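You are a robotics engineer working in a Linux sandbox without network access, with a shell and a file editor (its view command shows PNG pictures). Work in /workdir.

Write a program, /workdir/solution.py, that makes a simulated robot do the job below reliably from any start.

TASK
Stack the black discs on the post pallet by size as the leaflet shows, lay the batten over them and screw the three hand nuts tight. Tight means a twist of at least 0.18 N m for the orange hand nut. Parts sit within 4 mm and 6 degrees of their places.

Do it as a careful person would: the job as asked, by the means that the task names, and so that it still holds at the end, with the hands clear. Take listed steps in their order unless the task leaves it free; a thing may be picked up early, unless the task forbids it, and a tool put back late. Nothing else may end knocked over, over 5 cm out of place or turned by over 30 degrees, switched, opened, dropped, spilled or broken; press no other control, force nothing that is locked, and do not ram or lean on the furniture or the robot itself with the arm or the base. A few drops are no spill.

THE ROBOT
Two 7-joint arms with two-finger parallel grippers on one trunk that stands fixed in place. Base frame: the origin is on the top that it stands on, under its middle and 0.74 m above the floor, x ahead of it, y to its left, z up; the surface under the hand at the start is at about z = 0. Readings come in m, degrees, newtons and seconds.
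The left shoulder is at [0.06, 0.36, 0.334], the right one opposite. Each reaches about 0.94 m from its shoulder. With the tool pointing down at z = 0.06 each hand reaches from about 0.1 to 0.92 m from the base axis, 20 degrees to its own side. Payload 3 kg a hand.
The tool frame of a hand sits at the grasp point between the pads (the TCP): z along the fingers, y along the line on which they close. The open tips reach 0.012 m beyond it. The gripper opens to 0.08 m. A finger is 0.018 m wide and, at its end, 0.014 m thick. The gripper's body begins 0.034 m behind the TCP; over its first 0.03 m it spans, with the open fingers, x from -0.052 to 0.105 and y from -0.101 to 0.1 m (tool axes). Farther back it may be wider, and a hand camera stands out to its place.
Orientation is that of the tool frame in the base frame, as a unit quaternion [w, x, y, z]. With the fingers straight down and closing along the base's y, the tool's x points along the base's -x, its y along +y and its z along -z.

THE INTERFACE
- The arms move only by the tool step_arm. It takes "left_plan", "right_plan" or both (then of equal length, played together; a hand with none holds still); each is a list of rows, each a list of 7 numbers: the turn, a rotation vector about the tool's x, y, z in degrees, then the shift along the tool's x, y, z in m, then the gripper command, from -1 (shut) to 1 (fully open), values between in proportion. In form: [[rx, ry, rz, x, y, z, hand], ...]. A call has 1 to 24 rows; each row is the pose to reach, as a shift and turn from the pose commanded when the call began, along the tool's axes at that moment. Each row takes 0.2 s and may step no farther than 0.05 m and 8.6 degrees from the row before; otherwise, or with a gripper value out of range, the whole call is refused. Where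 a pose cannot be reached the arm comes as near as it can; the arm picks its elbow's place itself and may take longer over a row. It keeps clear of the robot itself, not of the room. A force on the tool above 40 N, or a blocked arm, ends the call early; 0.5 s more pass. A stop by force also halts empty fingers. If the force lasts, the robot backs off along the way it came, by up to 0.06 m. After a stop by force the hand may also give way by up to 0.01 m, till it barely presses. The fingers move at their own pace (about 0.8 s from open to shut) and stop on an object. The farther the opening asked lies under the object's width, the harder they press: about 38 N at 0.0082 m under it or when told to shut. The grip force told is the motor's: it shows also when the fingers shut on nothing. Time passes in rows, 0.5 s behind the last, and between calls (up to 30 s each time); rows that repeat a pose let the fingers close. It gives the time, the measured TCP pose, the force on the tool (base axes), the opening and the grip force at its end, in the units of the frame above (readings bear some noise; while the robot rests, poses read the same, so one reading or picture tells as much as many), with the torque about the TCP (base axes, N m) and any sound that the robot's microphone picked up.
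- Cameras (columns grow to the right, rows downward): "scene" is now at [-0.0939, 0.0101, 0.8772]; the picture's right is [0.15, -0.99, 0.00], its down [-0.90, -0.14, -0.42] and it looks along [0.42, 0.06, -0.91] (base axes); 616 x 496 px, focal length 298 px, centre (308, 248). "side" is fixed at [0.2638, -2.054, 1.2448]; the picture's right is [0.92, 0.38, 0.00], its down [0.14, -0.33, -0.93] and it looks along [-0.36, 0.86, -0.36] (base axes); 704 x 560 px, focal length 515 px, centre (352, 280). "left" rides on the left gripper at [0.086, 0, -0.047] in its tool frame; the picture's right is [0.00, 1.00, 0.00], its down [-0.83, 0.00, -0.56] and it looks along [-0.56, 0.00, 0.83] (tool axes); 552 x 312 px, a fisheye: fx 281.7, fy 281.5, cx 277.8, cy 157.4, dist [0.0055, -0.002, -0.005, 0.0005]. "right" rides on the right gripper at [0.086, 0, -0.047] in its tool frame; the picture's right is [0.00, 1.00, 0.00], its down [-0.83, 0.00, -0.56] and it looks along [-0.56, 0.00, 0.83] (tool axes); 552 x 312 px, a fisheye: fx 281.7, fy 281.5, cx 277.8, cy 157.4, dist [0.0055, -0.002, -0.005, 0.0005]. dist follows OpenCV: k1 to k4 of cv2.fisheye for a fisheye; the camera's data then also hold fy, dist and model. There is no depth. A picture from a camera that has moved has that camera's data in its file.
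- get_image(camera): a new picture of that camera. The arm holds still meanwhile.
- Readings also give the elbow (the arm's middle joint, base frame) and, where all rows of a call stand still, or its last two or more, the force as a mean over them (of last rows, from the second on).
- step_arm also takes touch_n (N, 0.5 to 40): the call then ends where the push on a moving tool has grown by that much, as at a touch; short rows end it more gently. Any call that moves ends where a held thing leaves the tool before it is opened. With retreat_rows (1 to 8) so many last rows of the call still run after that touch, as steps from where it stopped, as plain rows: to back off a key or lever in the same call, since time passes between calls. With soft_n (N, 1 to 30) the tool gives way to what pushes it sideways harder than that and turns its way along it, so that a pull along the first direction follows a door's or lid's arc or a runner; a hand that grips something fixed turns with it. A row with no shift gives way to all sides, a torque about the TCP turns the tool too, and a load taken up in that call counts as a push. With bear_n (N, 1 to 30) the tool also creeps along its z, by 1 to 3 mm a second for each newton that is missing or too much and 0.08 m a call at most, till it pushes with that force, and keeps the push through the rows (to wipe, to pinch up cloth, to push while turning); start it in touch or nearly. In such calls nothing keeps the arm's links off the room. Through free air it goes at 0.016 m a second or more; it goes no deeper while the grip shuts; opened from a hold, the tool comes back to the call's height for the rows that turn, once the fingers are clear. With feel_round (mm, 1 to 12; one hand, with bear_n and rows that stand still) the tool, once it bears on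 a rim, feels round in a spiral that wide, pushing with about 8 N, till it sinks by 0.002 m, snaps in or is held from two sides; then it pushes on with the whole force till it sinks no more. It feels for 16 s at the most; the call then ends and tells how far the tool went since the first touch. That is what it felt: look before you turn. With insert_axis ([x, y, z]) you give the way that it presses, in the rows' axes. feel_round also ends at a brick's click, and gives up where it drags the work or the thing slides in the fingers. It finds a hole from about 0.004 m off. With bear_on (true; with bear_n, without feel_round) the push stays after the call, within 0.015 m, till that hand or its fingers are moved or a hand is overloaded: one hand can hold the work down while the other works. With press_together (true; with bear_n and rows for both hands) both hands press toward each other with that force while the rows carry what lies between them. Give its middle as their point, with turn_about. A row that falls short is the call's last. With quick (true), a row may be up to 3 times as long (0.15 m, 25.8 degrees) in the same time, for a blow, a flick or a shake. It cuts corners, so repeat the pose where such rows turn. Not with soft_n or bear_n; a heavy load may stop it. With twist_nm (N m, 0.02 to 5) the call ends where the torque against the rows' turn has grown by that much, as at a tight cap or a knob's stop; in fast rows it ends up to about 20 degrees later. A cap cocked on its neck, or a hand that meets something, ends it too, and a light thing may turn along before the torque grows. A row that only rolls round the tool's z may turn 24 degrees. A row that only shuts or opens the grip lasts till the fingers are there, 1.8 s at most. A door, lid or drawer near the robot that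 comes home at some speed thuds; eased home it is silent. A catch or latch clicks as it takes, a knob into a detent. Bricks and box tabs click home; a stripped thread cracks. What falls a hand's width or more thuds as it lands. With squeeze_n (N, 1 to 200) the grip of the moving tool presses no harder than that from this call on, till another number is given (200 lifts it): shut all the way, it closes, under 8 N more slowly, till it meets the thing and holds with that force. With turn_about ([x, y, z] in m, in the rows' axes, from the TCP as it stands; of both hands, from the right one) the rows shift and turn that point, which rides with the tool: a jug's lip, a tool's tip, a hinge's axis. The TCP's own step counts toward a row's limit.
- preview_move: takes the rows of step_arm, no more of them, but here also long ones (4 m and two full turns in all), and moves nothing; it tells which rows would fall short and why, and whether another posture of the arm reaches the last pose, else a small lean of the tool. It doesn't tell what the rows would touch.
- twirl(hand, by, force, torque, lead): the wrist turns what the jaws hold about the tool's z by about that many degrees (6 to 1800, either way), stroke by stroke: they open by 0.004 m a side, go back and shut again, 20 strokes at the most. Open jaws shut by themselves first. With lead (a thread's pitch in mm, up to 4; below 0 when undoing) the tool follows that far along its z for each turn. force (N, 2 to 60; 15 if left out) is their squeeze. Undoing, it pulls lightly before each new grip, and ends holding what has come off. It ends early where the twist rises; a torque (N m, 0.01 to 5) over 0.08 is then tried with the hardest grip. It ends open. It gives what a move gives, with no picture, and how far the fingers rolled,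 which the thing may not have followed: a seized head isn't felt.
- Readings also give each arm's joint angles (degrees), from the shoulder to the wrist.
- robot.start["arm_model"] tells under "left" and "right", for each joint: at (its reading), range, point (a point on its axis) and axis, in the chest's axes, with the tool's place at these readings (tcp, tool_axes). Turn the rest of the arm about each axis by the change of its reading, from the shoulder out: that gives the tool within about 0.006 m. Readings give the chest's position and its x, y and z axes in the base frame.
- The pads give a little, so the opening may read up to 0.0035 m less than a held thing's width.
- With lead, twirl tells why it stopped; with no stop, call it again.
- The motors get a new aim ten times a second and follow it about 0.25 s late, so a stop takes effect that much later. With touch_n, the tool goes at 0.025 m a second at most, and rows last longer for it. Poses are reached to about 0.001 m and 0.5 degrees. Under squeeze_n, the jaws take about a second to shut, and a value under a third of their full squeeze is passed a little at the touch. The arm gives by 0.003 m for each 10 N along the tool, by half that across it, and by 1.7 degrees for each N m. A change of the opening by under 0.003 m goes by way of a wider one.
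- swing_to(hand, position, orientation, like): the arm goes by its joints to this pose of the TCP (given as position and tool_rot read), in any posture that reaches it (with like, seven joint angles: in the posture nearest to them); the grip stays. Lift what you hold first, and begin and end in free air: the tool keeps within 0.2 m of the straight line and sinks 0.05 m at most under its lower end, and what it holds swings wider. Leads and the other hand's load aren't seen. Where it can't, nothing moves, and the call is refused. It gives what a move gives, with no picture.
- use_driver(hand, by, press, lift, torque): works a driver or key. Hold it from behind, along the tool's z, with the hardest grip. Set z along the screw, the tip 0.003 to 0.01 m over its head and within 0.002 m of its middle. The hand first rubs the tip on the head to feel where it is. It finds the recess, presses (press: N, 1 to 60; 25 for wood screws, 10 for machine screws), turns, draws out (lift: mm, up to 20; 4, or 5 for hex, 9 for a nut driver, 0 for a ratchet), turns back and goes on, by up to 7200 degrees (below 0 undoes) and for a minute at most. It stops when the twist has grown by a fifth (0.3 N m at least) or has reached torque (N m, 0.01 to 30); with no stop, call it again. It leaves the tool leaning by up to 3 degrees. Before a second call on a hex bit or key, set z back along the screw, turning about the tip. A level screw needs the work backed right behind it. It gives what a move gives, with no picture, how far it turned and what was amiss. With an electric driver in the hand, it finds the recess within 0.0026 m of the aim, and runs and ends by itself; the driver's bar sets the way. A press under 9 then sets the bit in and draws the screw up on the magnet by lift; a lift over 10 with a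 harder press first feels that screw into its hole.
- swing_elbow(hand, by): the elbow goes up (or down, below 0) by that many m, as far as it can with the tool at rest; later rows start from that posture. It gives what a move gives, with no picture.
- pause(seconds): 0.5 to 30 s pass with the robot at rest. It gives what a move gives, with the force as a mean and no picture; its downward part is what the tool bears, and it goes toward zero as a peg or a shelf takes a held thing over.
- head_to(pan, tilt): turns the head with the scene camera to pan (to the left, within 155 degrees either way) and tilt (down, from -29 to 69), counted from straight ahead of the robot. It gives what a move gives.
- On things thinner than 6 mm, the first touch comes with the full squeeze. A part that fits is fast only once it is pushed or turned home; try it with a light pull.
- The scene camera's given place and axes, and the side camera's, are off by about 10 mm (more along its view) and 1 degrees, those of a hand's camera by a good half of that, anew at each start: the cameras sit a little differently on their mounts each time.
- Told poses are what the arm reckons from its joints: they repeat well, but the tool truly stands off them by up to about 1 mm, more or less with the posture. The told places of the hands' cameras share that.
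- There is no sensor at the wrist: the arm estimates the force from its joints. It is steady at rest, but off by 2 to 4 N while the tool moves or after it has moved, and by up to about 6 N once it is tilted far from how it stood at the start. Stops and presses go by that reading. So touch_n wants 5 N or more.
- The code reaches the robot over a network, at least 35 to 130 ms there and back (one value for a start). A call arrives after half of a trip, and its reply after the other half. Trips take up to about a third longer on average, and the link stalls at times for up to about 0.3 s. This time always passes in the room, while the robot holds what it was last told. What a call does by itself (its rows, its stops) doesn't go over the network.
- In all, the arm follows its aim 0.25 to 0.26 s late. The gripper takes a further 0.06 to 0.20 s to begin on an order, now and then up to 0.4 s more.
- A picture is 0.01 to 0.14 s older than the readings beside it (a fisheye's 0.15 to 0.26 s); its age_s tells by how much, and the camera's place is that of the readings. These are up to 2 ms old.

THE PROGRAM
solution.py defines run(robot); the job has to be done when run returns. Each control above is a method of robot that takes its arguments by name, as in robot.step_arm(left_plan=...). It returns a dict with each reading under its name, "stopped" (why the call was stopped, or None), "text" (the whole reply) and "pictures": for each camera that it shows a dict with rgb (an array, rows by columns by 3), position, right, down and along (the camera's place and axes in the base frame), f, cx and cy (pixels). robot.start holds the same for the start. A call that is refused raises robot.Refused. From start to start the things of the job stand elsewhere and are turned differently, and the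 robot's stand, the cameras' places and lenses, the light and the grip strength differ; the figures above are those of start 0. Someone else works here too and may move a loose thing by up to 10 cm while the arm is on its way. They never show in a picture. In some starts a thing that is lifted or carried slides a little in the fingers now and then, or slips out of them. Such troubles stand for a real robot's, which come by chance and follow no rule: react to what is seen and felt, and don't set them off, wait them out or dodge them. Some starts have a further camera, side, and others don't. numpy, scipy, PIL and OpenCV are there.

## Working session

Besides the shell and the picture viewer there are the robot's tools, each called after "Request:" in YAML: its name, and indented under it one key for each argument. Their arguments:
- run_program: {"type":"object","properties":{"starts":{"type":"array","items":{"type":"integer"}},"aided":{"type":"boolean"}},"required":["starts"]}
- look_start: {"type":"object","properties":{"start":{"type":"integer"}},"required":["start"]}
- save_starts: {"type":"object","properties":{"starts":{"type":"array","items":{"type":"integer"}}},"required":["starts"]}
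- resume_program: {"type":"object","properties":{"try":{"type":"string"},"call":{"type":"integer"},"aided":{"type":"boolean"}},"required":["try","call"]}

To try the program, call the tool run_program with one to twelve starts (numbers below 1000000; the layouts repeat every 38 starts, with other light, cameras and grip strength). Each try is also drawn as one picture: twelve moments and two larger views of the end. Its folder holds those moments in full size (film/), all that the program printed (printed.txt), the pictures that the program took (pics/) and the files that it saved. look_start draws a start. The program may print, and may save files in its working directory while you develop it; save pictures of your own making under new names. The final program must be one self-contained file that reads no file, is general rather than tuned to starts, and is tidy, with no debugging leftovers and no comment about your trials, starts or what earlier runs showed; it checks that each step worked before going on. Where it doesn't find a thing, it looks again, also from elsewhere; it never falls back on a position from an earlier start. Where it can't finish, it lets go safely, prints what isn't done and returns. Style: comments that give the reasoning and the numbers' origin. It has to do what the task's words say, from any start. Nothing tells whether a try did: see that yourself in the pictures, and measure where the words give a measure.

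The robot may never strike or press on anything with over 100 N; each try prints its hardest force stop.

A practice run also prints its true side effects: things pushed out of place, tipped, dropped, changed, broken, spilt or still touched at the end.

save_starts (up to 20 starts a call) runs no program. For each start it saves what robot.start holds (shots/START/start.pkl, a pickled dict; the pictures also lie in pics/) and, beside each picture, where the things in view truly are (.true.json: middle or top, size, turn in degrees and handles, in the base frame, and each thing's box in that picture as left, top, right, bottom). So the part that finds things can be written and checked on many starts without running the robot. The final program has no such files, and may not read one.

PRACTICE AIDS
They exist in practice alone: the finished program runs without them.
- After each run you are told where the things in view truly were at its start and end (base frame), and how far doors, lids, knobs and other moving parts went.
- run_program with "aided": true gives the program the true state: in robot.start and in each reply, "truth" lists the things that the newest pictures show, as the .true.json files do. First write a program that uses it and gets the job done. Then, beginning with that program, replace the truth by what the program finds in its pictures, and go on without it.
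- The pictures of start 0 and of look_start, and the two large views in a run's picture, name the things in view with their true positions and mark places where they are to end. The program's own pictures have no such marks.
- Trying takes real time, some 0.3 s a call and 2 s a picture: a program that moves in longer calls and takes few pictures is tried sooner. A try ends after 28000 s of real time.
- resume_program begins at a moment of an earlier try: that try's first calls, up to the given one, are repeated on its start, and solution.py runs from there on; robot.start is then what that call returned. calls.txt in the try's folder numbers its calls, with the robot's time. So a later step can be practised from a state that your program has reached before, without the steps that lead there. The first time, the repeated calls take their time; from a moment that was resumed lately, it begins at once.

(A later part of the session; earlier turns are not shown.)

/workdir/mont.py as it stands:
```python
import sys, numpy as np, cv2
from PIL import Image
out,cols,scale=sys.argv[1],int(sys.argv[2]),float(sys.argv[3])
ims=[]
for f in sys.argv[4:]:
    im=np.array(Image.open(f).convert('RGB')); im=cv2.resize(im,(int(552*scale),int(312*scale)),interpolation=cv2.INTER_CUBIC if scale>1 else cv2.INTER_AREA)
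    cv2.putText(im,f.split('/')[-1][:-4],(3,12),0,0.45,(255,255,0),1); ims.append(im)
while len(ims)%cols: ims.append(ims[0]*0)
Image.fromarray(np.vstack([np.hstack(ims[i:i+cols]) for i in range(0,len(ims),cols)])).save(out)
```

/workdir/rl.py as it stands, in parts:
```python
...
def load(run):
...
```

```bash
cd /workdir && cat src/g_table.py src/i_run.py
```

```text
# ---------------------------------------------------------------------------------------------
# What is on the table, and the looks that tell it
# ---------------------------------------------------------------------------------------------

# Views as (x, y, yaw) for the left hand, mirrored for the right. Leaning by 25 degrees at z = 0.42,
# a camera sees about 0.55 by 0.95 of the table. The second round sees behind what the first does not.
SURVEYS = (((0.38, 0.50, -90), (0.38, 0.42, 0), (0.38, 0.15, -90), (0.38, 0.0, 0)),
           ((0.20, 0.68, -90), (0.55, 0.45, -90), (0.52, 0.10, 0), (0.22, 0.04, -90)))
OVER_Z = 0.19                                # from here a camera shows the whole deck past a held part
PRINT_FOUND = 0.75                           # the print matches by 0.9 and more in its true place


class Table:
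    """Keeps track of the pallet, the leaflet and the parts."""

    def __init__(self, robot, arms):
        self.robot, self.arms = robot, arms
        self.mounts, self.prints = {}, {}
        self.pallet = self.leaflet = None
        self.loose = []
        self.mounted = []                    # parts on the pallet, in its frame

    def things(self, but=None):
        known = [self.pallet, self.leaflet, *self.loose, *[self.pallet.carrying(part) for part in self.mounted]]
        return [thing for thing in known if thing is not None and thing is not but]

    def missing(self, kind):
        return COUNT[kind] - sum(part.kind == kind for part in self.loose + self.mounted)

    def park(self, hand):
        if norm(self.arms.aim[hand][0] - PARK[hand][0]) > 0.01:
            self.arms.travel(hand, *PARK[hand], self.things())

    def move(self, hand, P, R):
        """Takes a hand to a pose; the other one gets out of the way first."""
        self.park(OTHER[hand])
        self.arms.travel(hand, P, R, self.things())

    def shoot(self, hand):
        """A picture is up to 0.26 s old, so the hand first comes to rest."""
        self.arms.reading = self.robot.pause(seconds=0.5)
        picture, pose = self.robot.get_image(camera=hand)['pictures'][hand], self.arms.pose(hand)
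        if hand not in self.mounts:
            self.mounts[hand] = told_mount(picture, *pose)
        return Shot(picture, pose, self.arms.opening(hand), self.mounts[hand])

    def look_round(self, views):
        shots = []
        for hand in sorted(HANDS, key=lambda hand: -norm(self.arms.aim[hand][0] - PARK[hand][0])):
            for x, y, yaw in views:
                self.move(hand, np.array([x, y * SIDE[hand], 0.42]), down(yaw * SIDE[hand], 25))
                shots.append(self.shoot(hand))
        return shots

    def views_of_pallet(self, hand):
        """Four poses that show the deck from all round, at two heights."""
        choices = []
        for z in (0.17, 0.23):
            poses = []
            for twist in np.arange(TWIST_RANGE[0] + 10, TWIST_RANGE[1], 10):
                # The camera looks 34 degrees inward, so its axis meets the deck this far from under the TCP.
                R = from_polar(hand, (*reach_of(hand, self.pallet.xy), z, twist, 0))[1]
                ideal = at(self.pallet.xy, z) + (0.68 * z - 0.077) * R[:, 0]
                reach, bearing = reach_of(hand, ideal)
                P = from_polar(hand, (np.clip(reach, *PLAIN_REACH), bearing, z, 0, 0))[0]
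                if (norm(P - ideal) < 0.05 and can_twist(hand, P, yaw_of(R))
                        and self.arms.path_clearance(hand, [(P, R)], self.things()) > 0.025):
                    poses.append((P, R))
            choices += [poses] if poses else []
        return [poses[round(i / 3 * (len(poses) - 1))] for i, poses in enumerate((choices * 4)[:4])]

    def find_all(self, rounds):
        """Finds the pallet and the leaflet, calibrates both cameras, and lists the parts."""
        shots = [shot for views in SURVEYS[:rounds] for shot in self.look_round(views)]
        heights = DECK_Z + np.array([-0.008, 0, 0.008])
        score, pallet, _ = max((search_rings(shot, Thing('table', np.array([0.4, 0.0])), (0.35, 0.6), heights)
                                for shot in shots), key=lambda found: found[0])
        leaflet = find_leaflet(shots)
        if score < RINGS_FOUND or leaflet is None:
            raise Setback('the pallet or the leaflet is not to be seen')
        self.pallet, self.leaflet = pallet, leaflet
        for hand in HANDS[::-1]:
            own = [shot for shot in shots if shot.mount is self.mounts[hand]]
            for pose in self.views_of_pallet(hand):
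                self.move(hand, *pose)
                own.append(self.shoot(hand))
            self.pallet, good = calibrate(own, self.pallet)
            self.prints[hand] = learn_print(good, self.pallet)
        self.leaflet = find_leaflet(shots) or leaflet
        self.list_parts(shots)

    def list_parts(self, shots):
        """Lists the parts on the table and, where some are missing, those that have fallen on the deck."""
        on_pallet = bodies_of([self.leaflet] + [self.pallet.carrying(part) for part in self.mounted])
        sightings = [one for shot in shots for one in find_parts(shot, on_pallet + bodies_of([self.pallet]))]
        self.loose = [one.part for one in best_of(sightings)]
        if any(self.missing(kind) > 0 for kind in COUNT):
            sightings = [one for shot in shots for one in find_parts(shot, on_pallet + posts_of(self.pallet), DECK_Z)
                         if (abs(self.pallet.seeing(one.part).xy) < np.divide(DECK_SIZE, 2)).all()]
            self.loose += [one.part for one in best_of(sightings)]

    def survey(self):
        """Lists the parts anew, with a second round of looks if the first does not show them all."""
        shots = []
        for views in SURVEYS:
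            shots += self.look_round(views)
            self.list_parts(shots)
            if all(self.missing(kind) <= 0 for kind in COUNT):
                break

    def yaws_over(self, hand, seat):
        """The yaws at which a hand can work over a seat, best first: with the camera over the labels."""
        xy = self.pallet.carrying(seat).xy
        if out_of_reach(hand, xy):
            return []
        return [yaw for yaw in self.pallet.yaw + 90 + np.array([0, 25, -25, 50, -50]) if can_twist(hand, xy, yaw) and
                self.arms.path_clearance(hand, [(at(xy, z), down(yaw)) for z in (STACK_TOP, OVER_Z)], [self.leaflet]) > 0.012]

    def hands_for(self, seat):
        """The hands that can work over a seat, the one that is out already first."""
        return sorted((hand for hand in HANDS if self.yaws_over(hand, seat)),
                      key=lambda hand: -norm(self.arms.aim[hand][0] - PARK[hand][0]))

    def locate_pallet(self, hand, shot, seat, in_hand):
        """Takes the pallet's place from a shot over a seat, full or not. Returns whether its print showed."""
        def hidden(pallet):
            return posts_of(pallet) + bodies_of(in_hand + [pallet.carrying(part) for part in self.mounted + [seat]])

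        likeness, pallet = align_print(shot, self.pallet, self.prints[hand], hidden)
        if likeness < PRINT_FOUND:
            places = search_print(shot, self.pallet, self.prints[hand], bodies_of(in_hand))
            likeness, pallet = max((align_print(shot, place, self.prints[hand], hidden) for place in places),
                                   key=lambda found: found[0])
        if likeness >= PRINT_FOUND:
            self.pallet = pallet
        return likeness >= PRINT_FOUND

    def look_over(self, hand, seat, grasp=None):
        """Brings a hand over a seat by sight, also if the pallet has been shifted. Returns the last shot."""
        misses = 0
        for _ in range(5):
            yaws, xy = self.yaws_over(hand, seat), self.pallet.carrying(seat).xy
            if not yaws:
                raise Setback('the %s hand cannot work over the pallet' % hand)
            # Not found: from another side, and then from higher up, which shows more.
            P, R = at(xy, OVER_Z + 0.03 * max(misses - 1, 0)), down(yaws[misses % len(yaws)])
            if norm(P - self.arms.aim[hand][0]) > 0.003 or angle_between(R, self.arms.aim[hand][1]) > 3:
                self.move(hand, P, R)
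            shot = self.shoot(hand)
            found = self.locate_pallet(hand, shot, seat, [grasp.part_at(*shot.pose)] if grasp else [])
            if found and not misses and norm(self.pallet.carrying(seat).xy - xy) < 0.015:
                return shot
            misses = 0 if found else misses + 1
        raise Setback('the pallet is not to be seen')

    def sight_seat(self, shot, seat):
        """The sighting of the batten or a nut in its seat, or None. One that sits 0.004 higher shows 0.003 off."""
        part = self.pallet.carrying(seat)
        sighting = sight_part(shot, part, shot.clear_of(posts_of(self.pallet)))
        return sighting if sighting.likeness > 0.5 and norm(sighting.part.xy - part.xy) < 0.003 else None

    def shows(self, shot, seat):
        """Whether a shot from over a seat shows a part in it."""
        if seat.kind not in DISCS:
            return self.sight_seat(shot, seat) is not None
        return count_discs(shot, self.pallet.carrying(seat).xy, seat.kind) * SIZE[seat.kind][1] > seat.z - DECK_Z + 0.001


def run(robot):
    job = Job(robot)
    places = seats()
    nuts = places[-3:]
    steps = [('find the pallet and the parts', job.begin)]
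    steps += [('put on ' + name_of(seat), job.mount, seat) for seat in places]
    # All nuts are down before any is checked: each one presses the batten, which may ease the others.
    steps += [('screw down ' + name_of(seat), job.run_down, seat) for seat in nuts]
    steps += [('tighten ' + name_of(seat), job.tighten, seat) for seat in nuts]
    while steps and job.persist(*steps[0]):
        steps.pop(0)
    job.persist('clear the hands', job.finish)
    print('Not done: %s, and the %d steps after it.' % (steps[0][0], len(steps) - 1) if steps else 'Done.')
```

```bash
cd /workdir && cat src/h_job.py
```

```text
# ---------------------------------------------------------------------------------------------
# The job
# ---------------------------------------------------------------------------------------------

# The TCP's height over a part's underside: the tips, 0.012 longer, stay 0.004 off what is below.
GRIP_Z = {'large': 0.020, 'medium': 0.017, 'small': 0.016, 'batten': 0.016, 'nut': 0.016}
HOVER = 0.042                                # over the grip's height: for a close look, and over any loose part
BATTEN_GRIP = 0.025                          # gripped this far off its middle, the camera sees the middle hole
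LOWEST_Z = POST_TOP - 0.031                  # lower than this the palm, 0.034 behind the TCP, meets the posts
TRIES = 7                                    # for each step

# A nut slides down its post to the thread, and from there takes six turns to meet the batten.
PITCH = 0.00125
SEATED_Z = STACK_TOP + SIZE['batten'][1]
THREAD_Z = SEATED_Z + 6 * PITCH
NUT_OPENING = 0.042                          # open fingers go round the lobes with 0.005 to spare
# The wrist's torque reading wanders by as much as the 0.18 N m asked for, so the pads serve as a
# clutch: they slip round the lobes at 0.013 N m for each newton of squeeze.
SPINNING = (24, 15)                          # degrees a row and newtons; too light to drag the pallet round
TIGHTENING = (6, 30)                         # gives about 0.39 N m


def seats():
    """Where the parts belong, in the pallet's frame and in the leaflet's order."""
    discs = [Thing(kind, np.array([x, 0.0]), 0.0, DECK_Z + level * SIZE[kind][1])
             for kind, x in zip(DISCS, POST_X) for level in range(COUNT[kind])]
    nuts = [Thing('nut', np.array([x, 0.0]), 0.0, THREAD_Z) for x in POST_X]
    return discs + [Thing('batten', np.zeros(2), 0.0, STACK_TOP)] + nuts


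def name_of(seat):
    if seat.kind in DISCS:
        return '%s disc %d' % (seat.kind, round((seat.z - DECK_Z) / SIZE[seat.kind][1]) + 1)
    return 'the batten' if seat.kind == 'batten' else 'the nut on the %s post' % DISCS[POST_X.index(seat.xy[0])]


@dataclass(eq=False)
class Grasp:
    """A part, and the pose of the tool that grips it as it lies."""
    hand: str
    part: Thing
    P: np.ndarray
    R: np.ndarray
    opening: float                           # of the fingers on their way down
    final: bool = False                      # whether the part can go on the pallet in this grasp

    def part_at(self, P, R):
        """The part's place when the tool has carried it to a pose."""
        x, y, z = P + R @ self.R.T @ (at(self.part.xy, self.part.z) - self.P)
        return Thing(self.part.kind, np.array([x, y]), self.part.yaw + yaw_of(R) - yaw_of(self.R), z)

    def back(self, height):
        """The place back along the fingers that is higher by so much."""
        return self.P + self.R[:, 2] * height / self.R[2, 2]

    def hover(self):
        return self.back(HOVER), self.R


def grasps_of(hand, part, tilt=0, offsets=(BATTEN_GRIP,), play=(0.01, 0.01), step=15):
    """Ways to grip a part: a round one from any side, the batten across and at these offsets from its middle.

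    play is the room between the part and each of the open fingers."""
    if part.kind == 'batten':
        sides = [(part.yaw + end, offset) for offset in offsets for end in (0, 180)]
    else:
        sides = [(yaw, 0.0) for yaw in range(0, 360, step)]
    # A leaning finger reaches lowest with a corner, which is to meet the part's widest place. Leaning
    # far, it is the hand's body that comes nearest to the table; that keeps 0.004 off.
    sine, cosine = np.sin(np.radians(tilt)), np.cos(np.radians(tilt))
    corner = max(0.012 * sine - 0.009 * cosine, 0.0)
    P = at(part.xy, part.z + max(GRIP_Z[part.kind] + 0.002 * bool(tilt), 0.052 * sine - 0.040 * cosine + 0.004))
    opening = SIZE[part.kind][0] + sum(play)
    return [Grasp(hand, part, P + down(yaw) @ (-offset - corner, (play[0] - play[1]) / 2, 0), down(yaw, tilt), opening)
            for yaw, offset in sides if opening < 0.0801]


class Job:
    def __init__(self, robot):
        self.robot = robot
        self.arms = Arms(robot)
        self.table = Table(robot, self.arms)
        self.held = None                     # the grasp, while a part is in a hand
        self.setbacks = 0                    # in the step under way
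        self.threaded = None                 # the seat whose part was last felt going on its post
        self.dice = np.random.default_rng(0)

    # ---- Fetching ----

    def plain_grasp(self, grasps):
        """The first of these grasps that has room in the plain posture; after a setback, any of them."""
        def room_of(grasp):
            def along(poses):
                return self.arms.path_clearance(grasp.hand, poses, self.table.things(but=grasp.part), grasp.opening)

            room = along([(grasp.P, grasp.R), grasp.hover()])
            ways = (way_up(to_polar(grasp.hand, *grasp.hover()), CARRY_Z, swerve) for swerve in (0, SWERVE))
            return room if room < 0 else min(room, max(along(sum(legs_between(grasp.hand, way, 0.04), [])) for way in ways))

        grasps = [grasp for grasp in grasps if can_twist(grasp.hand, grasp.P, yaw_of(grasp.R))]
        if self.setbacks > 1:
            self.dice.shuffle(grasps)
        return first_roomy(grasps, room_of)

    def final_grasp(self, parts, seat):
        """An upright grasp by a hand that reaches the seat too, with little to turn on the way."""
        grasps = []
        for hand in self.table.hands_for(seat):
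            twist = twist_of(hand, self.table.pallet.xy, self.table.yaws_over(hand, seat)[0])
            own = [grasp for part in parts for grasp in grasps_of(hand, part) if not out_of_reach(hand, grasp.P)]
            grasps += sorted(own, key=lambda grasp: abs(twist_of(hand, grasp.P, yaw_of(grasp.R)) - twist))
        grasp = self.plain_grasp(grasps)
        return grasp and replace(grasp, final=True)

    def any_grasp(self, part):
        """A grasp that will do for shifting a part, leaning or with little play if need be.

        Leaning by 45 degrees a hand comes within 0.13 of its own column's axis, by 55 within 0.114."""
        hands = sorted(HANDS, key=lambda hand: reach_of(hand, part.xy)[0])
        offsets = sorted(np.arange(-10, 11) / 100, key=abs)
        for play in ((0.01, 0.01), (0.004, 0.004), (0.004, 0.016), (0.016, 0.004)):
            for tilts in ((0, 15, -15, 30), (40, 45, 50, 55)):
                grasp = self.plain_grasp([grasp for hand in hands for tilt in tilts
                                          for grasp in grasps_of(hand, part, tilt, offsets, play)])
                if grasp:
                    return grasp
        return None

    def choose_grasp(self, seat):
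        """A grasp on a part for this seat or, if all of those are hemmed in, on the nearest neighbour."""
        parts = [part for part in self.table.loose if part.kind == seat.kind]
        if not parts:
            raise Setback('no such part is to be seen')
        grasp = self.final_grasp(parts, seat)
        others = sorted((other for other in self.table.loose if other.kind != seat.kind),
                        key=lambda other: room_gap(part_balls(other), parts[:1]))
        for part in parts + others[:3]:
            grasp = grasp or self.any_grasp(part)
        if grasp is None:
            raise Setback('there is no room to grip it')
        return grasp

    def holds(self, grasp):
        """The pads give by up to 0.0035, and a nut is 0.002 narrower between its lobes."""
        return -0.006 < self.arms.opening(grasp.hand) - SIZE[grasp.part.kind][0] < 0.003

    def pick(self, grasp):
        """Looks at a part from close by, grips it where it shows and lifts it."""
        arms, table, hand, known = self.arms, self.table, grasp.hand, grasp.part
        arms.jaws[hand] = min(grasp.opening, 0.08)
        table.move(hand, *grasp.hover())
        shot = table.shoot(hand)
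        near = [part for part in table.loose if part is not known and distance_from(part, grasp.P) < 0.06]
        sighting = sight_part(shot, known, shot.clear_of(bodies_of(near)))
        part = sighting.part
        # Less of the outline will do than in a search; it may merge with the dark under the deck.
        if not is_sound(sighting, 0.3, 0.5) or part.kind != known.kind or norm(part.xy - known.xy) > 0.012:
            raise Setback('it is no longer where it was')
        R = turn(part.yaw - known.yaw if part.kind == 'batten' else 0) @ grasp.R
        grasp = replace(grasp, P=at(part.xy, part.z) + R @ grasp.R.T @ (grasp.P - at(known.xy, known.z)), R=R)
        # Quickly till the tips are 0.005 over the part, then by feel.
        if arms.straight(hand, grasp.back(part.z + SIZE[part.kind][1] + 0.02 - grasp.P[2]), R):
            arms.straight(hand, grasp.P, stride=0.004, touch_n=TOUCH_N)
        if norm(arms.pose(hand)[0] - grasp.P) > 0.005:
            raise Setback('the fingers met something on their way down')
        arms.grip(hand, 0, squeeze_n=200)
        P, R = arms.pose(hand)
        # The fingers have drawn the part to their middle, and the batten into line with them.
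        across = R[:2, 1]
        part = replace(part, xy=part.xy + across * (across @ (P[:2] - part.xy)),
                       yaw=yaw_of(R) if part.kind == 'batten' else part.yaw)
        grasp = replace(grasp, part=part, P=P, R=R)
        if not self.holds(grasp):
            raise Setback('the fingers did not close on it')
        table.loose.remove(known)
        self.held, arms.load[hand] = grasp, part_balls(part, P, R)
        if not (arms.straight(hand, grasp.back(HOVER)) and self.holds(grasp)):
            raise Setback('it slipped from the fingers')

    def free_spots(self, hands):
        """Poses for setting the held part down with room round it; near ones that these hands reach come first."""
        grasp, things = self.held, self.table.things()
        now = to_polar(grasp.hand, *self.arms.aim[grasp.hand])
        spots = grid((0.10, 0.60), (-0.60, 0.60), 0, 0.02).reshape(-1, 3)
        # Near one arm's column, that arm is too cramped and is in the way of the other; likewise at the trunk.
        short = np.max([PLAIN_REACH[0] + 0.03 - reach_of(hand, spots)[0] for hand in HANDS] + [0.2 - spots[:, 0]], 0)
        beyond = np.min([out_of_reach(hand, spots, 0.03) for hand in hands or HANDS], 0)
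        cost = norm(spots[:, :2] - self.arms.aim[grasp.hand][0][:2], axis=1) + 10 * np.maximum(short, beyond)
        options = []
        for more in (0, 30, -30, 60, -60, 90, -90) if grasp.part.kind == 'batten' else (0,):
            for spot, way in zip(spots, cost):
                P, R = from_polar(grasp.hand, (*reach_of(grasp.hand, spot), grasp.P[2] - grasp.part.z, now[3] + more, now[4]))
                options.append((way + abs(more) / 1000, P, R))
        balls = np.array([placed(self.arms.load[grasp.hand], P, R) for _, P, R in options])
        rooms = room_gap(balls, things)
        return [options[i][1:] for i in np.argsort([way + 20 * max(0.035 - room, 0) for (way, _, _), room in zip(options, rooms)])
                if rooms[i] > 0.012 and norm(grasp.part_at(*options[i][1:]).xy - grasp.part.xy) > 0.03]

    def way_to_spot(self, P, R):
        """A way for the held part to just over a spot, or None."""
        arms, hand, things = self.arms, self.held.hand, self.table.things()
        over = P + HOVER * UP
        fits = can_twist(hand, P, yaw_of(R)) and arms.path_clearance(hand, [(P, R), (over, R)], things) > 0.008
        return arms.way_to(hand, over, R, things) if fits else None

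    def let_go(self, clear_z):
        """Opens the fingers by 0.006 a side and draws them up."""
        hand, kind = self.held.hand, self.held.part.kind
        self.arms.grip(hand, SIZE[kind][0] + 0.012)
        self.held, self.arms.load[hand] = None, NO_LOAD
        if not self.arms.rise(hand, clear_z):
            raise Setback('the %s hand did not come free' % hand)

    def set_down(self):
        """Sets the held part down on a free spot, if possible on one from where it can go on the pallet."""
        grasp, arms = self.held, self.arms
        seat = next(seat for seat in seats() if seat.kind == grasp.part.kind)
        spots = self.free_spots(self.table.hands_for(seat))
        handy = (spot for spot in spots[:3] + spots[3:150:7] if self.final_grasp([grasp.part_at(*spot)], seat))
        for P, R in chain(handy, spots):
            way = self.way_to_spot(P, R)
            if way:
                arms.go(grasp.hand, way)
                arms.lower(grasp.hand, P[2], GENTLY)        # a part that has slid touches down early
                self.table.loose.append(replace(grasp.part_at(*arms.pose(grasp.hand)), z=0.0))
                self.let_go(P[2] + HOVER)
                return
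        raise Setback('there is no free spot to set a part down')

    def fetch(self, seat):
        """Takes a part for a seat in hand. One that lies awkwardly is first shifted to a better spot."""
        for _ in range(6):
            self.pick(self.choose_grasp(seat))
            if self.held.final:
                return
            self.set_down()
        raise Setback('it could not be brought within reach')

    # ---- Putting on ----

    def slide_in_hand(self, shot):
        """How far the held part shows off its place along the pads; 0 if it does not show well."""
        part = self.held.part_at(*shot.pose)
        sighting = sight_part(shot, part, shot.clear_of())
        if sighting.likeness < 0.55:
            return 0.0
        # Of a round part, only the rim toward the camera shows well; its rounded edge draws it in by 0.001.
        rim = 0 if part.kind == 'batten' else sighting.swell + (SIZE[sighting.part.kind][0] - SIZE[part.kind][0]) / 2 + 0.001
        return (sighting.part.xy - part.xy) @ shot.pose[1][:2, 0] + rim

    def put_on(self, seat):
        """Threads the held part on its post and lets go as low as the hand can get."""
        arms, table, grasp = self.arms, self.table, self.held
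        hand, grip_z = grasp.hand, grasp.P[2] - grasp.part.z
        shot = table.look_over(hand, seat, grasp)
        # A slide downward looks like one sideways, so a part that has slid is gripped anew.
        slide = self.slide_in_hand(shot)
        if abs(slide) > 0.002 and self.setbacks < 3:
            raise Setback('it has slid in the fingers')
        target, R = table.pallet.carrying(seat), arms.aim[hand][1]
        poses = []
        for R in (down(target.yaw), down(target.yaw + 180)) if seat.kind == 'batten' else (R,):
            xy = target.xy - grasp.part_at(np.zeros(3), R).xy - np.clip(slide, -0.002, 0.002) / 2 * R[:2, 0]
            if can_twist(hand, xy, yaw_of(R)):
                poses.append((at(xy, POST_TOP + grip_z + 0.008), R))
        pose = first_roomy(poses, lambda pose: arms.path_clearance(hand, [pose], [table.leaflet]))
        if pose is None:
            raise Setback('the %s hand cannot bring it over the posts' % hand)
        table.move(hand, *pose)
        arms.settle(hand, pose[0][:2])
        # A jolt of the joints may pass for a touch, so the hand tries twice before it feels round for the post.
        entered = any(arms.lower(hand, POST_TOP + grip_z - 0.007, GENTLY) for _ in range(2) if self.holds(grasp))
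        if not entered and self.holds(grasp):
            arms.note(hand, self.robot.step_arm(**{hand + '_plan': [[0, 0, 0, 0, 0, 0, -1]] * 3}, bear_n=6, feel_round=4))
            entered = arms.pose(hand)[0][2] < POST_TOP + grip_z - 0.004
        # A nut is taken down till it meets the thread.
        end_z = max(LOWEST_Z, seat.z + grip_z + (-0.002 if seat.kind == 'nut' else 0.001))
        if entered and arms.pose(hand)[0][2] > end_z:
            arms.lower(hand, end_z, GENTLY if seat.kind == 'nut' else 0.004)
        if not self.holds(grasp):
            raise Setback('it slipped from the fingers')
        if not entered:
            raise Setback('it did not go on the post')
        self.let_go(OVER_Z)
        arms.straighten(hand)

    def recover(self):
        """Ends with empty hands in the plain posture, whatever happened; a part still held is set down."""
        arms = self.arms
        if self.held and not self.holds(self.held):
            arms.load[self.held.hand], self.held = NO_LOAD, None
        for hand in HANDS:
            if arms.jaws[hand] == 0 and not (self.held and self.held.hand == hand):
                arms.grip(hand, arms.opening(hand) + 0.012)
            z = arms.aim[hand][0][2]
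            if z < OVER_Z - 0.01:
                arms.rise(hand, OVER_Z if z > 0.075 else 0.062)
        if self.held:
            self.set_down()
        for hand in HANDS:
            arms.straighten(hand)

    def look_at(self, seat):
        """A shot from over a seat. After a setback the hands take turns."""
        hands = self.table.hands_for(seat)
        if not hands:
            raise Setback('neither hand can work over the pallet')
        hand = hands[(self.setbacks > 2) * self.setbacks % len(hands)]
        self.arms.jaws[hand] = max(self.arms.jaws[hand], NUT_OPENING)
        return hand, self.table.look_over(hand, seat)

    def mount(self, seat):
        """Puts a part in its seat, and checks that it is there."""
        table = self.table
        if self.setbacks or not any(part.kind == seat.kind for part in table.loose):
            self.recover()
            there = table.shows(self.look_at(seat)[1], seat)
            table.survey()
            # A part that is gone from the table is on the post if it shows there, or was felt going on.
            if table.missing(seat.kind) > 0 and (there or self.threaded is seat):
                table.mounted.append(seat)
                return
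        self.threaded = None
        self.fetch(seat)
        self.put_on(seat)
        self.threaded = seat
        if not table.shows(self.look_at(seat)[1], seat):
            raise Setback('it does not show on its post')
        table.mounted.append(seat)

    # ---- Screwing ----

    def stroke_range(self, hand, xy):
        """The widest range of twists through which the hand can turn over a post: (first, degrees)."""
        twists = np.arange(TWIST_RANGE[0] + 10, TWIST_RANGE[1] - 9, 10)[::-SIDE[hand]]
        best, run = [], []
        for twist in twists:
            pose = from_polar(hand, (*reach_of(hand, xy), SEATED_Z + GRIP_Z['nut'], twist, 0))
            run = run + [twist] if self.arms.path_clearance(hand, [pose], [self.table.leaflet]) > 0.012 else []
            best = max(best, run, key=len)
        if len(best) < 7:
            raise Setback('there is no room to turn the hand')
        return best[0], abs(best[-1] - best[0])

    def screw(self, hand, seat, *phases):
        """Goes down to a nut and turns it stroke by stroke. Each phase is (degrees, degrees a row, squeeze)."""
        arms, table = self.arms, self.table
        xy = table.pallet.carrying(seat).xy
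        first, span = self.stroke_range(hand, xy)
        P, R = from_polar(hand, (*reach_of(hand, xy), seat.z + GRIP_Z['nut'], first, 0))
        arms.jaws[hand] = NUT_OPENING
        table.move(hand, at(P, POST_TOP + 0.026), R)
        arms.settle(hand, xy)
        if not arms.lower(hand, P[2]):
            raise Setback('the fingers met something on their way down')
        wound = 0
        for degrees, step, squeeze in phases:
            while degrees > 0:
                if wound:
                    arms.roll(hand, -wound, 24, NUT_OPENING)
                # After whole sixths of a turn the pads meet the lobes as before, and do not twist the nut.
                wound = min(degrees, min(span, 20 * step) // 60 * 60)
                sink = min(PITCH * wound / 360, seat.z - SEATED_Z)
                turned = arms.roll(hand, wound, step, 0.0, sink, squeeze_n=squeeze)
                seat.z -= sink * turned / wound
                degrees -= wound
                if turned < wound - 15:
                    raise Setback('the hand was stopped while turning')
                if not -0.006 < arms.opening(hand) - SIZE['nut'][0] < 0.003:
                    raise Setback('the nut is not between the fingers')
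        arms.grip(hand, NUT_OPENING)
        arms.rise(hand, OVER_Z)
        arms.straighten(hand)

    def run_down(self, seat):
        """Spins a nut down its thread and turns it on to the batten."""
        if self.setbacks:
            self.recover()
        free = round((seat.z - SEATED_Z) / PITCH * 6 - 1) * 60
        self.screw(self.look_at(seat)[0], seat, (free, *SPINNING), (120, *TIGHTENING))

    def nut_yaw(self, shot, seat):
        """How a nut that is down on the batten is turned against the pallet; good to a degree."""
        sighting = self.table.sight_seat(shot, seat)
        if sighting is None:
            raise Setback('it does not show down on the batten')
        return self.table.pallet.seeing(sighting.part).yaw

    def tighten(self, seat):
        """Turns a nut on till it stands still and the pads slip round it."""
        if self.setbacks:
            self.recover()
        hand, shot = self.look_at(seat)
        if self.setbacks > 1:                # it may be further up than was counted
            self.screw(hand, seat, (480, *SPINNING))
            shot = self.table.look_over(hand, seat)
        yaw = self.nut_yaw(shot, seat)
        for _ in range(6):
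            # The lobes repeat every 60 degrees, so a nut that follows this stroke shows turned by 30.
            self.screw(hand, seat, (90, *TIGHTENING))
            before, yaw = yaw, self.nut_yaw(self.table.look_over(hand, seat), seat)
            if abs(wrap(yaw - before, 60)) < 8:
                return
        raise Setback('it does not get tight')

    # ---- The whole ----

    def persist(self, name, step, *arguments):
        """Tries a step till it works. Returns whether it did."""
        for self.setbacks in range(TRIES):
            try:
                step(*arguments)
                return True
            except (Setback, self.robot.Refused) as trouble:
                print('%s: %s' % (name, trouble))
        return False

    def begin(self):
        """Gets both hands up and out of the way, and finds everything."""
        for hand in HANDS:                   # up, and in from the wall
            self.arms.rise(hand, PARK[hand][0][2])
            P = self.arms.aim[hand][0]
            self.arms.straight(hand, P - (max(P[0] - 0.48, 0), 0, 0))
        for hand in HANDS:
            self.table.park(hand)
        self.table.find_all(2 if self.setbacks else 1)

    def finish(self):
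        """Leaves the hands empty and clear of the work."""
        self.recover()
        for hand in HANDS:
            self.table.park(hand)
```

```bash
cd /workdir && ls -t *.py | head -12 && cat rl.py && cat dev_log.py dev_run.py && cat ed.py && ls runs | tail -30
```

```text
solution.py
main.py
ed.py
t30.py
t29.py
t28.py
t27.py
t26.py
dev_run.py
fake.py
dev_prev.py
t25.py
from main import *
import pickle,json,glob,os
from PIL import Image
np.set_printoptions(precision=4, suppress=True, linewidth=200)
def load(run):
    M=pickle.load(open(run+'/meta.pkl','rb')); prints,mounts=pickle.load(open(run+'/prints.pkl','rb'))
    out={}
    files=sorted((f for f in glob.glob(run+'/pics/*.png') if not os.path.basename(f).startswith('000')),key=lambda f:int(os.path.basename(f).split('_')[0]))
    for m,f in zip(M,files):
        m['file']=f; m['T']=[Thing(*t) for t in m['things']]; m['M']=[Thing(*t) for t in m['mounted']]
        m['shot']=(lambda m: lambda: Shot(dict(m['pic'],rgb=np.array(Image.open(m['file']).convert('RGB'))),m['pose'],m['opening'],mounts[m['h']]))(m)
        out[m['n']]=m
    return out,prints
import pickle,time as _t
np.set_printoptions(precision=4, suppress=True, linewidth=200)
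class Logged:
    """dev wrapper: logs every call"""
    def __init__(s,robot):
        s.r=robot; s.start=robot.start; s.Refused=robot.Refused; s.f=open('log.txt','w'); s.n=0; s.t=0
    def say(s,*x): print('   #',*x,file=s.f,flush=True)
    def __getattr__(s,name):
        def call(**kw):
            h=kw.get('hand') or kw.get('camera') or ('left' if 'left_plan' in kw else 'right')
            short={k:(len(v) if k.endswith('plan') else v) for k,v in kw.items() if k not in('position','orientation','like','hand','camera')}
            t0=_t.time()
            try: r=getattr(s.r,name)(**kw)
            except s.Refused as e:
                print('REFUSED',name,h,np.array(kw.get('position',[])),np.array(kw.get('like',[])).round(),e,file=s.f,flush=True); raise
            s.n+=1; print('[%.1f]'%(_t.time()-t0),end=' ',file=s.f)
            if h+'_position' in r:
                print(s.n,round(r['time'],1),name,h[0],short,np.array(r[h+'_position']),'F',r[h+'_contact_force'],'w',r[h+'_opening'],np.array(r[h+'_joint angles']).round().astype(int),r['stopped'] or '',r.get('sound') or '',file=s.f,flush=True)
                if name=='twirl' or 'feel_round' in kw or 'twist_nm' in kw or 'sound' in r['text'] or 'short' in r['text']: s.say(' | '.join(l[:200] for l in [] ) + ' | '.join(l for l in r['text'].split('\n') if not l.startswith(('left_','right_','chest','head','time','stopped'))),r[h+'_wrist_torque'])
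            else: print(s.n,name,h[0],file=s.f,flush=True)
            return r
        return call


_run=run
def run(robot):
    R=Logged(robot); META=[]; out=open('out.txt','w'); last={}
    def say(*x): print(R.n,'%.0f'%last.get('t',0),*x,file=out,flush=True); R.say(*x)
    def after(cls,name,fn):
        old=getattr(cls,name)
        def new(*a,**k):
            r=old(*a,**k); fn(r,*a); return r
        setattr(cls,name,new)
    gi=R.__getattr__('get_image')
    def get_image(**k):
        r=gi(**k); last['r']=r; return r
    R.get_image=get_image
    def shot(sh,t,h):
        last['t']=t.arms.reading['time']; p=last['r']['pictures'][h]
        META.append(dict(n=R.n,h=h,pic={k:v for k,v in p.items() if k!='rgb'},pose=sh.pose,opening=t.arms.opening(h),mount=sh.mount.copy(),truth=last['r'].get('truth'),
             things=[(o.kind,o.xy,o.yaw,o.z) for o in t.things()],mounted=[(o.kind,o.xy,o.yaw,o.z) for o in t.mounted]))
        pickle.dump(META,open('meta.pkl','wb'))
    after(Table,'shoot',shot)
    def found(r,t,*a):
        pickle.dump((t.prints,t.mounts),open('prints.pkl','wb')); say('pallet',t.pallet.xy,round(t.pallet.yaw,1),'leaflet',t.leaflet.xy)
    after(Table,'find_all',found)
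    after(Table,'list_parts',lambda r,t,s: say('missing',[t.missing(k) for k in COUNT],[(p.kind,p.xy) for p in t.loose if p.z]))
    g=globals(); ap=align_print; sp=sight_part
    def align(*a):
        r=ap(*a); last['like']=max(r[0],last.get('like',0)); last['was']=last.get('was') or a[1]; return r
    g['align_print']=align
    def loc(r,t,h,*a):
        w=last.pop('was'); say('  locate',h[0],'%.2f'%last.pop('like'),'shift',((t.pallet.xy-w.xy)*1000).round(1),'%.1f'%(t.pallet.yaw-w.yaw),'yaw %.1f'%t.pallet.yaw)
    after(Table,'locate_pallet',loc)
    def sight(sh,guess,clear):
        r=sp(sh,guess,clear); last['s']='%s d%s sw%.1f like%.2f view%.2f'%(r.part.kind,((r.part.xy-guess.xy)*1000).round(1),r.swell*1000,r.likeness,r.in_view); return r
    g['sight_part']=sight
    op=Job.pick
    def pick(j,gr):
        say('pick',gr.hand,gr.part.kind,gr.part.xy,to_polar(gr.hand,gr.P,gr.R).round(2),'final' if gr.final else 'shift')
        try: op(j,gr)
        finally: say('  seen',last.get('s'),'w',j.arms.opening(gr.hand),'F',j.arms.reading[gr.hand+'_grip_force'])
    Job.pick=pick
    after(Job,'slide_in_hand',lambda r,j,s: say('  slide %.1f'%(r*1000),last['s']))
    after(Table,'shows',lambda r,t,s,seat: say('  shows',name_of(seat),r,'' if seat.kind in DISCS else last['s']))
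    after(Job,'nut_yaw',lambda r,j,sh,seat: say('  nut',name_of(seat)[15:],'yaw %.1f'%(r%60),last['s'],'z %.4f'%seat.z))
    import builtins
    def pr(*x,**k):
        if not k: say('PRINT',*x)
        builtins.print(*x,**k)
    g['print']=pr
    _run(R)
def edit(p,*pairs):
    s=open(p).read()
    for a,b in pairs:
        if isinstance(a,tuple):
            i=s.index(a[0]); k=s.index(a[1],i) if a[1] else len(s); s=s[:i]+b+s[k:]
        else:
            assert a in s,(p,a); s=s.replace(a,b)
    open(p,'w').write(s)
021_start0
022_start0
023_start1
023_start2
023_start3
024_start0
025_start0
026_start0
026_start12
026_start21
026_start26
026_start5
026_start9
027_start0
027_start12
027_start21
027_start26
027_start5
027_start9
028_start16
029_start12
029_start38
029_start47
029_start5
029_start54
029_start58
029_start64
029_start67
029_start71
029_start74
```

```bash
cd /workdir && cat fake.py
```

```text
import sys,pickle,time,io,contextlib,traceback
import os; os.environ['OMP_NUM_THREADS']=os.environ['OPENBLAS_NUM_THREADS']='1'
exec(open('main.py').read()); TRIES=int(os.environ.get('T',3))
np.set_printoptions(precision=3,suppress=True,linewidth=200)
W=pickle.load(open('world.pkl','rb'))
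class Refused(Exception): pass
class Fake:
    Refused=Refused
    def __init__(s,n,trouble=0,seed=0):
        T=[Thing(k,xy.copy(),y) for k,xy,y in W[n]]; s.pal,s.leaf,s.parts=T[0],T[1],T[2:]; s.on=[]; s.rng=np.random.default_rng(n+1000*seed); s.trouble=trouble
        st=pickle.load(open(f'shots/{n}/start.pkl','rb')); s.q={h:np.radians(st[h+'_joint angles']) for h in HANDS}
        s.pose={h:link_frames(h,s.q[h])[-1] for h in HANDS}; s.w={h:0.08 for h in HANDS}; s.held=None; s.t=0; s.calls=0; s.pics=0; s.tq=0; s.ang={}; s.ev=[]; s.room=(1,''); s.start=s.read()
    def read(s,stopped=None):
        r={'stopped':stopped,'time':s.t,'text':''}
        for h in HANDS:
            x,y,z,w=Rotation.from_matrix(s.pose[h][1]).as_quat(); r.update({h+'_position':s.pose[h][0].tolist(),h+'_tool_rot':[w,x,y,z],h+'_opening':s.w[h],h+'_joint angles':np.degrees(s.q[h]).tolist(),h+'_wrist_torque':[0,0,s.tq]})
        return r
    def pause(s,seconds): s.t+=seconds; return s.read()
    def get_image(s,camera): s.pics+=1; return {'pictures':{camera:None}}
    def check(s,h,what):
        links=np.concatenate(arm_balls(h,s.q[h])[2:]); T=[s.pal,s.leaf]+s.parts+s.on
        tips=placed(fingers(s.w[h]),*s.pose[h]); T2=[t for t in T if distance_from(t,s.pose[h][0])>0.025 or t.kind=='leaflet']
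        if s.held and s.held.hand==h and s.held.part not in s.on: tips=np.concatenate([tips,part_balls(s.held.part_at(*s.pose[h]))]); T2=[t for t in T2 if s.pose[h][0][2]>0.16 or s.pose[h][0][2]<0.08 or t.kind=='leaflet']
        for g,n in ((robot_gap(h,s.q[h],s.q[OTHER[h]]),'robot'),(room_gap(links,T if s.pose[h][0][2]>0.105 or s.pose[h][0][2]<0.09 else [s.leaf]),'links'),(room_gap(tips,T2),'tips')):
            if g<s.room[0]: s.room=(g,n+' '+what+' t=%d'%s.t+str(s.pose[h][0]))
    def shove(s,t):
        for _ in range(200):
            n=replace(t,xy=t.xy+s.rng.uniform(0.04,0.1)*turn(s.rng.uniform(0,360))[:2,0],yaw=t.yaw+s.rng.uniform(-20,20),z=0.0)
            b=part_balls(n) if t.kind!='pallet' else placed(beads(*[((-.13,y,.017),(.13,y,.017),.02) for y in(-.05,0,.05)]),at(n.xy,0),turn(n.yaw))
            if room_gap(b,[o for o in [s.pal,s.leaf]+s.parts if o is not t])>0.004 and gap(b,FEET)>0.03 and 0.02<n.xy[0]<0.62 and abs(n.xy[1])<0.68:
                if t.kind=='pallet':
                    for o in s.on: m=n.carrying(t.seeing(o)); o.xy,o.yaw=m.xy,m.yaw
                t.xy,t.yaw,t.z=n.xy,n.yaw,0.0; return True
    def step_arm(s,touch_n=None,twist_nm=None,**kw):
        h='left' if 'left_plan' in kw else 'right'; rows=np.array(kw[h+'_plan']); P0,R0=s.pose[h]; s.calls+=1; s.t+=0.6; prev=np.zeros(7)
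        assert 1<=len(rows)<=24
        for row in rows:
            da=angle_between(*[Rotation.from_rotvec(r[:3],degrees=True).as_matrix() for r in(prev,row)])
            assert norm(row[3:6]-prev[3:6])<=0.05 and da<=(24.001 if not row[:2].any() else 8.6),(row,prev); prev=row
        for row in rows:
            P,R=P0+R0@row[3:6],R0@Rotation.from_rotvec(row[:3],degrees=True).as_matrix(); s.t+=0.2
            w=(row[6]+1)*0.04; p,r=s.pose[h]
            if s.held and s.held.hand==h:
                g=s.held; part=g.part_at(P,R)
                if w>0.001:
                    s.t+=0.4; s.held=None; s.tq=0; s.w[h]=w
                    if g.part not in s.on:
                        part=g.part_at(p,r); own=s.pal.seeing(part)
                        if part.z>0.03:
                            assert min(norm(own.xy-(x,0)) for x in POST_X)<0.002,own
                            if part.kind in DISCS: part.z=DECK_Z+sum(o.kind==part.kind for o in s.on)*SIZE[part.kind][1]
                            s.on.append(part)
                        else: assert abs(part.z)<0.002,part; s.parts.append(part); s.ev.append(part.kind[0]+h[0].upper()+'%d'%to_polar(h,p,r)[4].round())
                elif g.part in s.on:
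                    a0=s.ang.get(g.part,0); a=s.ang[g.part]=min(2200,a0+wrap(yaw_of(r)-yaw_of(R))); g.part.z=max(SEATED_Z,THREAD_Z-a/360*PITCH); g.part.yaw-=a-a0
                elif part.kind=='nut' and P[2]>0.1 and part.z<THREAD_Z and P[2]<p[2]-1e-6 and touch_n: return s.read('touch')
                elif s.rng.random()<s.trouble*0.002 and P[2]>0.04:
                    part=g.part_at(p,r)
                    if s.shove(part): s.parts.append(part); s.held=None; s.w[h]=0; s.ev.append('DROP'); return s.read('lost')
            elif w<0.001 and s.w[h]>0.001:
                s.t+=0.8; c=[t for t in s.parts+s.on if distance_from(t,P-0.008*UP)<0.007]; s.w[h]=0
                if c:
                    c[-1].xy=c[-1].xy+R[:2,1]*(R[:2,1]@(P[:2]-c[-1].xy)); s.held=Grasp(h,c[-1],P,R,0); s.w[h]=SIZE[c[-1].kind][0]-0.001
                    if c[-1] in s.parts: s.parts.remove(c[-1])
            else: s.w[h]=w
            q=plain_posture(h,P,R)
            if q is None: s.ev.append('SHORT'); return s.read()
            s.q[h]=q; s.pose[h]=(P,R); s.check(h,'row')
        if s.rng.random()<s.trouble*0.004 and s.pose[h][0][2]>0.15 and s.parts:
            t=s.pal if s.rng.random()<0.2 else s.parts[s.rng.integers(len(s.parts))]
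            if s.shove(t): s.ev.append('MOVE-'+t.kind[0])
        return s.read()
    def swing_to(s,hand,position,orientation,like):
        q0=s.q[hand]; s.t+=2.5; s.calls+=1
        for q in np.linspace(q0,np.radians(like),5): s.q[hand]=q; s.pose[hand]=link_frames(hand,q)[-1]; s.check(hand,'swing')
        w,x,y,z=orientation; s.pose[hand]=(np.array(position),Rotation.from_quat([x,y,z,w]).as_matrix())
        return s.read()
class Shot:
    def __init__(s,pic,pose,opening,mount): s.pose,s.mount=pose,mount
    def clear_of(s,*a): pass
def told_mount(*a): return np.zeros(6)
def search_rings(*a): return 1,replace(F.pal),0
def find_leaflet(*a): return replace(F.leaf)
def calibrate(shots,p):
    Y=[yaw_of(s.pose[1]) for s in shots if s.pose[0][2]<0.3]
    if len(Y)<4 or np.ptp(np.unwrap(Y,period=360))<170: F.ev.append('cal'+str(np.round(Y)))
    return replace(F.pal),shots
def learn_print(*a): pass
def bodies_of(t): return []
def find_parts(shot,hid,z=0): return [Sighting(replace(t),0,1,1,.4) for t in F.parts if z==0]
def align_print(shot,p,*a): return 1,replace(F.pal)
def count_discs(shot,xy,kind): return sum(t.kind==kind for t in F.on)
def sight_part(shot,g,clear):
    c=[t for t in F.parts+F.on+([F.held.part_at(*shot.pose)] if F.held else []) if norm(at(t.xy-g.xy,t.z-g.z))<0.008]
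    return Sighting(replace(c[-1],yaw=g.yaw+wrap(c[-1].yaw-g.yaw,180)),0,1,1,.1) if c else Sighting(g,0,0,1,.1)
import os
if os.environ.get('V'):
    _pick=Job.pick
    def pick(s,g):
        print('  pick',g.hand,g.part.kind,g.part.xy,to_polar(g.hand,g.P,g.R),'final' if g.final else '',file=sys.stderr); _pick(s,g)
    Job.pick=pick
    _go=Arms.go
    def go(s,h,way):
        if way is None: print('  NOWAY',h,to_polar(h,*s.aim[h]),[f.name for f in traceback.extract_stack()][-6:],file=sys.stderr)
        _go(s,h,way)
    Arms.go=go
if __name__=='__main__':
    trouble,seed=float(sys.argv[1]),int(sys.argv[2])
    for n in map(int,sys.argv[3:]):
        F=Fake(n,trouble,seed); t0=time.time(); o=io.StringIO()
        try:
            with contextlib.redirect_stdout(o): run(F)
        except Exception: o.write(traceback.format_exc()[-700:])
        print(n,'sim %d calls %d pics %d cpu %d on %d'%(F.t,F.calls,F.pics,time.time()-t0,len(F.on)),np.round(list(F.ang.values())),'room %.3f %s'%F.room,' '.join(F.ev),'|',o.getvalue().strip().replace('\n',' / ').replace('put on ','').replace('the ','')[:300],flush=True)
```

```bash
cd /workdir && cat t30.py; echo ------; cat t29.py; echo -----; cat t17.py; python3 - <<'E'
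import pickle,json,glob,numpy as np
W=pickle.load(open('/workdir/world.pkl','rb'))
for n in range(38):
    T=W[n]; P=np.array([t[1] for t in T[2:]])
    print(n,'pal',np.round(T[0][1],2),'leaf',np.round(T[1][1],2),'x',P[:,0].min().round(2),P[:,0].max().round(2),'y',P[:,1].min().round(2),P[:,1].max().round(2))
E
```

```text
from rl import *
import sys
for s in sys.argv[1:]:
  M,_=load('runs/029_start'+s); ns=sorted(M)[:16 if s!='71' else 12]
  for h in HANDS:
    own=[M[n] for n in ns if M[n]['h']==h]
    if len(own)<8: continue
    mount=told_mount(own[0]['pic'],*own[0]['pose'])
    shots=[Shot(dict(m['pic'],rgb=np.array(Image.open(m['file']).convert('RGB'))),m['pose'],m['opening'],mount) for m in own]
    import main; src=open('src/e_pallet.py').read().replace('miss > 0.3','miss > 3'); exec(src,main.__dict__)
    pal,good=main.calibrate(shots,own[-1]['T'][0]); o=[]
    for sh in good:
        pts,px,nr=find_rings(sh,pal,2); r=((sh.project(pal.to_base(pts))-px)*nr).sum(1); o.append('%d:%.2f/%+.2f'%(len(r),np.median(abs(r)),np.median(r)))
    print(s,h,*o)
    if s=='71': os.system('python3 mont.py /tmp/m.png 2 1.0 '+' '.join(m['file'] for m in own[4:]))
------
from rl import *
M,_=load('runs/029_start58'); ns=[n for n in M if M[n]['pose'][0][2]<0.08][2:6]; print(ns)
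os.system('python3 mont.py /tmp/m.png 2 1.0 '+' '.join(M[n]['file'] for n in ns))
M,_=load('runs/029_start71'); ns=sorted(M)[:12]
for h in ('right',):
    own=[M[n] for n in ns if M[n]['h']==h]; mount=told_mount(own[0]['pic'],*own[0]['pose'])
    shots=[Shot(dict(m['pic'],rgb=np.array(Image.open(m['file']).convert('RGB'))),m['pose'],m['opening'],mount) for m in own]
    pal=own[-1]['T'][0]; print(pal)
    for s in shots: r=search_rings(s,pal,(0.17,0.08),DECK_Z+np.arange(-0.024,0.025,0.003)); print(s.pose[0],round(r[0],3),r[1].xy,round(r[1].yaw),r[2])
    import main; ls=main.least_squares
    def L(f,*a,**k):
        r=ls(f,*a,**k); print('miss',np.median(abs(f(r.x))),r.x); return r
    main.least_squares=L
    try: print(calibrate(shots,pal)[0])
    except Setback as e: print(e)
print([(M[n]['h'],n) for n in sorted(M)[:18]])
-----
from fake import *
def setup(n,gone=()):
    F=Fake(n); j=Job(F); t=j.table; t.pallet,t.leaflet,t.loose=F.pal,F.leaf,[p for p in F.parts if p.kind not in gone]
    for h in HANDS: j.arms.aim[h]=PARK[h]
    return F,j,t
if __name__=='__main__':
  F,j,t=setup(12); print(F.pal,F.leaf)
  for x in POST_X:
    xy=F.pal.to_base([x,0,0])[:2]
    for h in HANDS: print(h,xy,reach_of(h,xy),[(int(twist_of(h,xy,y)),round(j.arms.path_clearance(h,[(at(xy,z),down(y)) for z in (STACK_TOP,OVER_Z)],[F.leaf]),3)) for y in F.pal.yaw+90+np.array([0,25,-25,50,-50,90,-90,180])])
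  for n in (21,29,16,12,19,20,24,25,26):
    F,j,t=setup(n)
    print(n,'pal',F.pal.xy,[(p.kind,p.xy,round(p.yaw),round(min(reach_of(h,p.xy)[0] for h in HANDS),3)) for p in F.parts if p.kind=='batten' or min(reach_of(h,p.xy)[0] for h in HANDS)<0.2 or norm(p.xy)<0.12])
0 pal [0.42 0.1 ] leaf [0.68 0.1 ] x 0.16 0.53 y -0.42 0.57
1 pal [ 0.36 -0.  ] leaf [0.68 0.01] x 0.09 0.53 y -0.49 0.39
2 pal [0.42 0.1 ] leaf [0.68 0.12] x 0.16 0.59 y -0.27 0.58
3 pal [0.38 0.1 ] leaf [0.66 0.07] x 0.14 0.55 y -0.42 0.46
4 pal [0.38 0.12] leaf [0.65 0.03] x 0.17 0.57 y -0.26 0.56
5 pal [ 0.46 -0.02] leaf [0.67 0.  ] x 0.14 0.63 y -0.51 0.54
6 pal [0.42 0.1 ] leaf [0.66 0.09] x 0.15 0.55 y -0.37 0.52
7 pal [0.4  0.14] leaf [0.66 0.05] x 0.16 0.59 y -0.23 0.63
8 pal [0.42 0.09] leaf [0.65 0.1 ] x 0.14 0.56 y -0.3 0.57
9 pal [0.38 0.07] leaf [0.67 0.01] x 0.12 0.59 y -0.28 0.49
10 pal [ 0.4  -0.18] leaf [ 0.65 -0.1 ] x 0.13 0.48 y -0.65 0.28
11 pal [0.36 0.01] leaf [ 0.66 -0.01] x 0.11 0.5 y -0.46 0.49
12 pal [0.28 0.2 ] leaf [0.56 0.14] x 0.03 0.43 y -0.23 0.67
13 pal [ 0.43 -0.19] leaf [ 0.65 -0.25] x 0.15 0.49 y -0.67 0.28
14 pal [0.38 0.  ] leaf [ 0.66 -0.01] x 0.15 0.58 y -0.34 0.42
15 pal [0.42 0.2 ] leaf [0.67 0.16] x 0.07 0.57 y -0.3 0.66
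16 pal [0.4 0.1] leaf [0.64 0.02] x 0.08 0.52 y -0.36 0.47
17 pal [0.36 0.14] leaf [0.6  0.05] x 0.11 0.55 y -0.29 0.61
18 pal [0.37 0.07] leaf [0.66 0.08] x 0.18 0.64 y -0.31 0.52
19 pal [0.42 0.1 ] leaf [0.67 0.13] x 0.2 0.65 y -0.33 0.53
20 pal [0.42 0.01] leaf [0.65 0.05] x 0.17 0.54 y -0.43 0.42
21 pal [0.43 0.08] leaf [0.68 0.12] x 0.14 0.56 y -0.38 0.5
22 pal [0.4  0.08] leaf [0.68 0.11] x 0.12 0.61 y -0.36 0.58
23 pal [0.36 0.02] leaf [ 0.67 -0.05] x 0.11 0.57 y -0.43 0.4
24 pal [0.33 0.15] leaf [0.61 0.16] x 0.15 0.5 y -0.28 0.56
25 pal [0.38 0.15] leaf [0.66 0.24] x 0.12 0.49 y -0.34 0.59
26 pal [ 0.3  -0.08] leaf [ 0.55 -0.14] x 0.03 0.45 y -0.64 0.4
27 pal [0.38 0.1 ] leaf [0.67 0.11] x 0.12 0.52 y -0.34 0.58
28 pal [0.39 0.13] leaf [0.68 0.22] x 0.13 0.61 y -0.29 0.68
29 pal [0.38 0.09] leaf [0.65 0.1 ] x 0.19 0.62 y -0.31 0.61
30 pal [0.42 0.02] leaf [0.65 0.03] x 0.1 0.59 y -0.38 0.43
31 pal [0.41 0.23] leaf [0.65 0.22] x 0.11 0.55 y -0.2 0.64
32 pal [ 0.4  -0.11] leaf [ 0.65 -0.1 ] x 0.1 0.62 y -0.49 0.31
33 pal [0.37 0.04] leaf [0.6  0.11] x 0.01 0.53 y -0.41 0.45
34 pal [0.38 0.2 ] leaf [0.63 0.14] x 0.14 0.56 y -0.32 0.68
35 pal [0.36 0.01] leaf [0.67 0.06] x 0.15 0.54 y -0.4 0.44
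36 pal [0.39 0.22] leaf [0.66 0.21] x 0.14 0.56 y -0.18 0.62
37 pal [0.37 0.21] leaf [0.62 0.17] x 0.13 0.47 y -0.28 0.64
```

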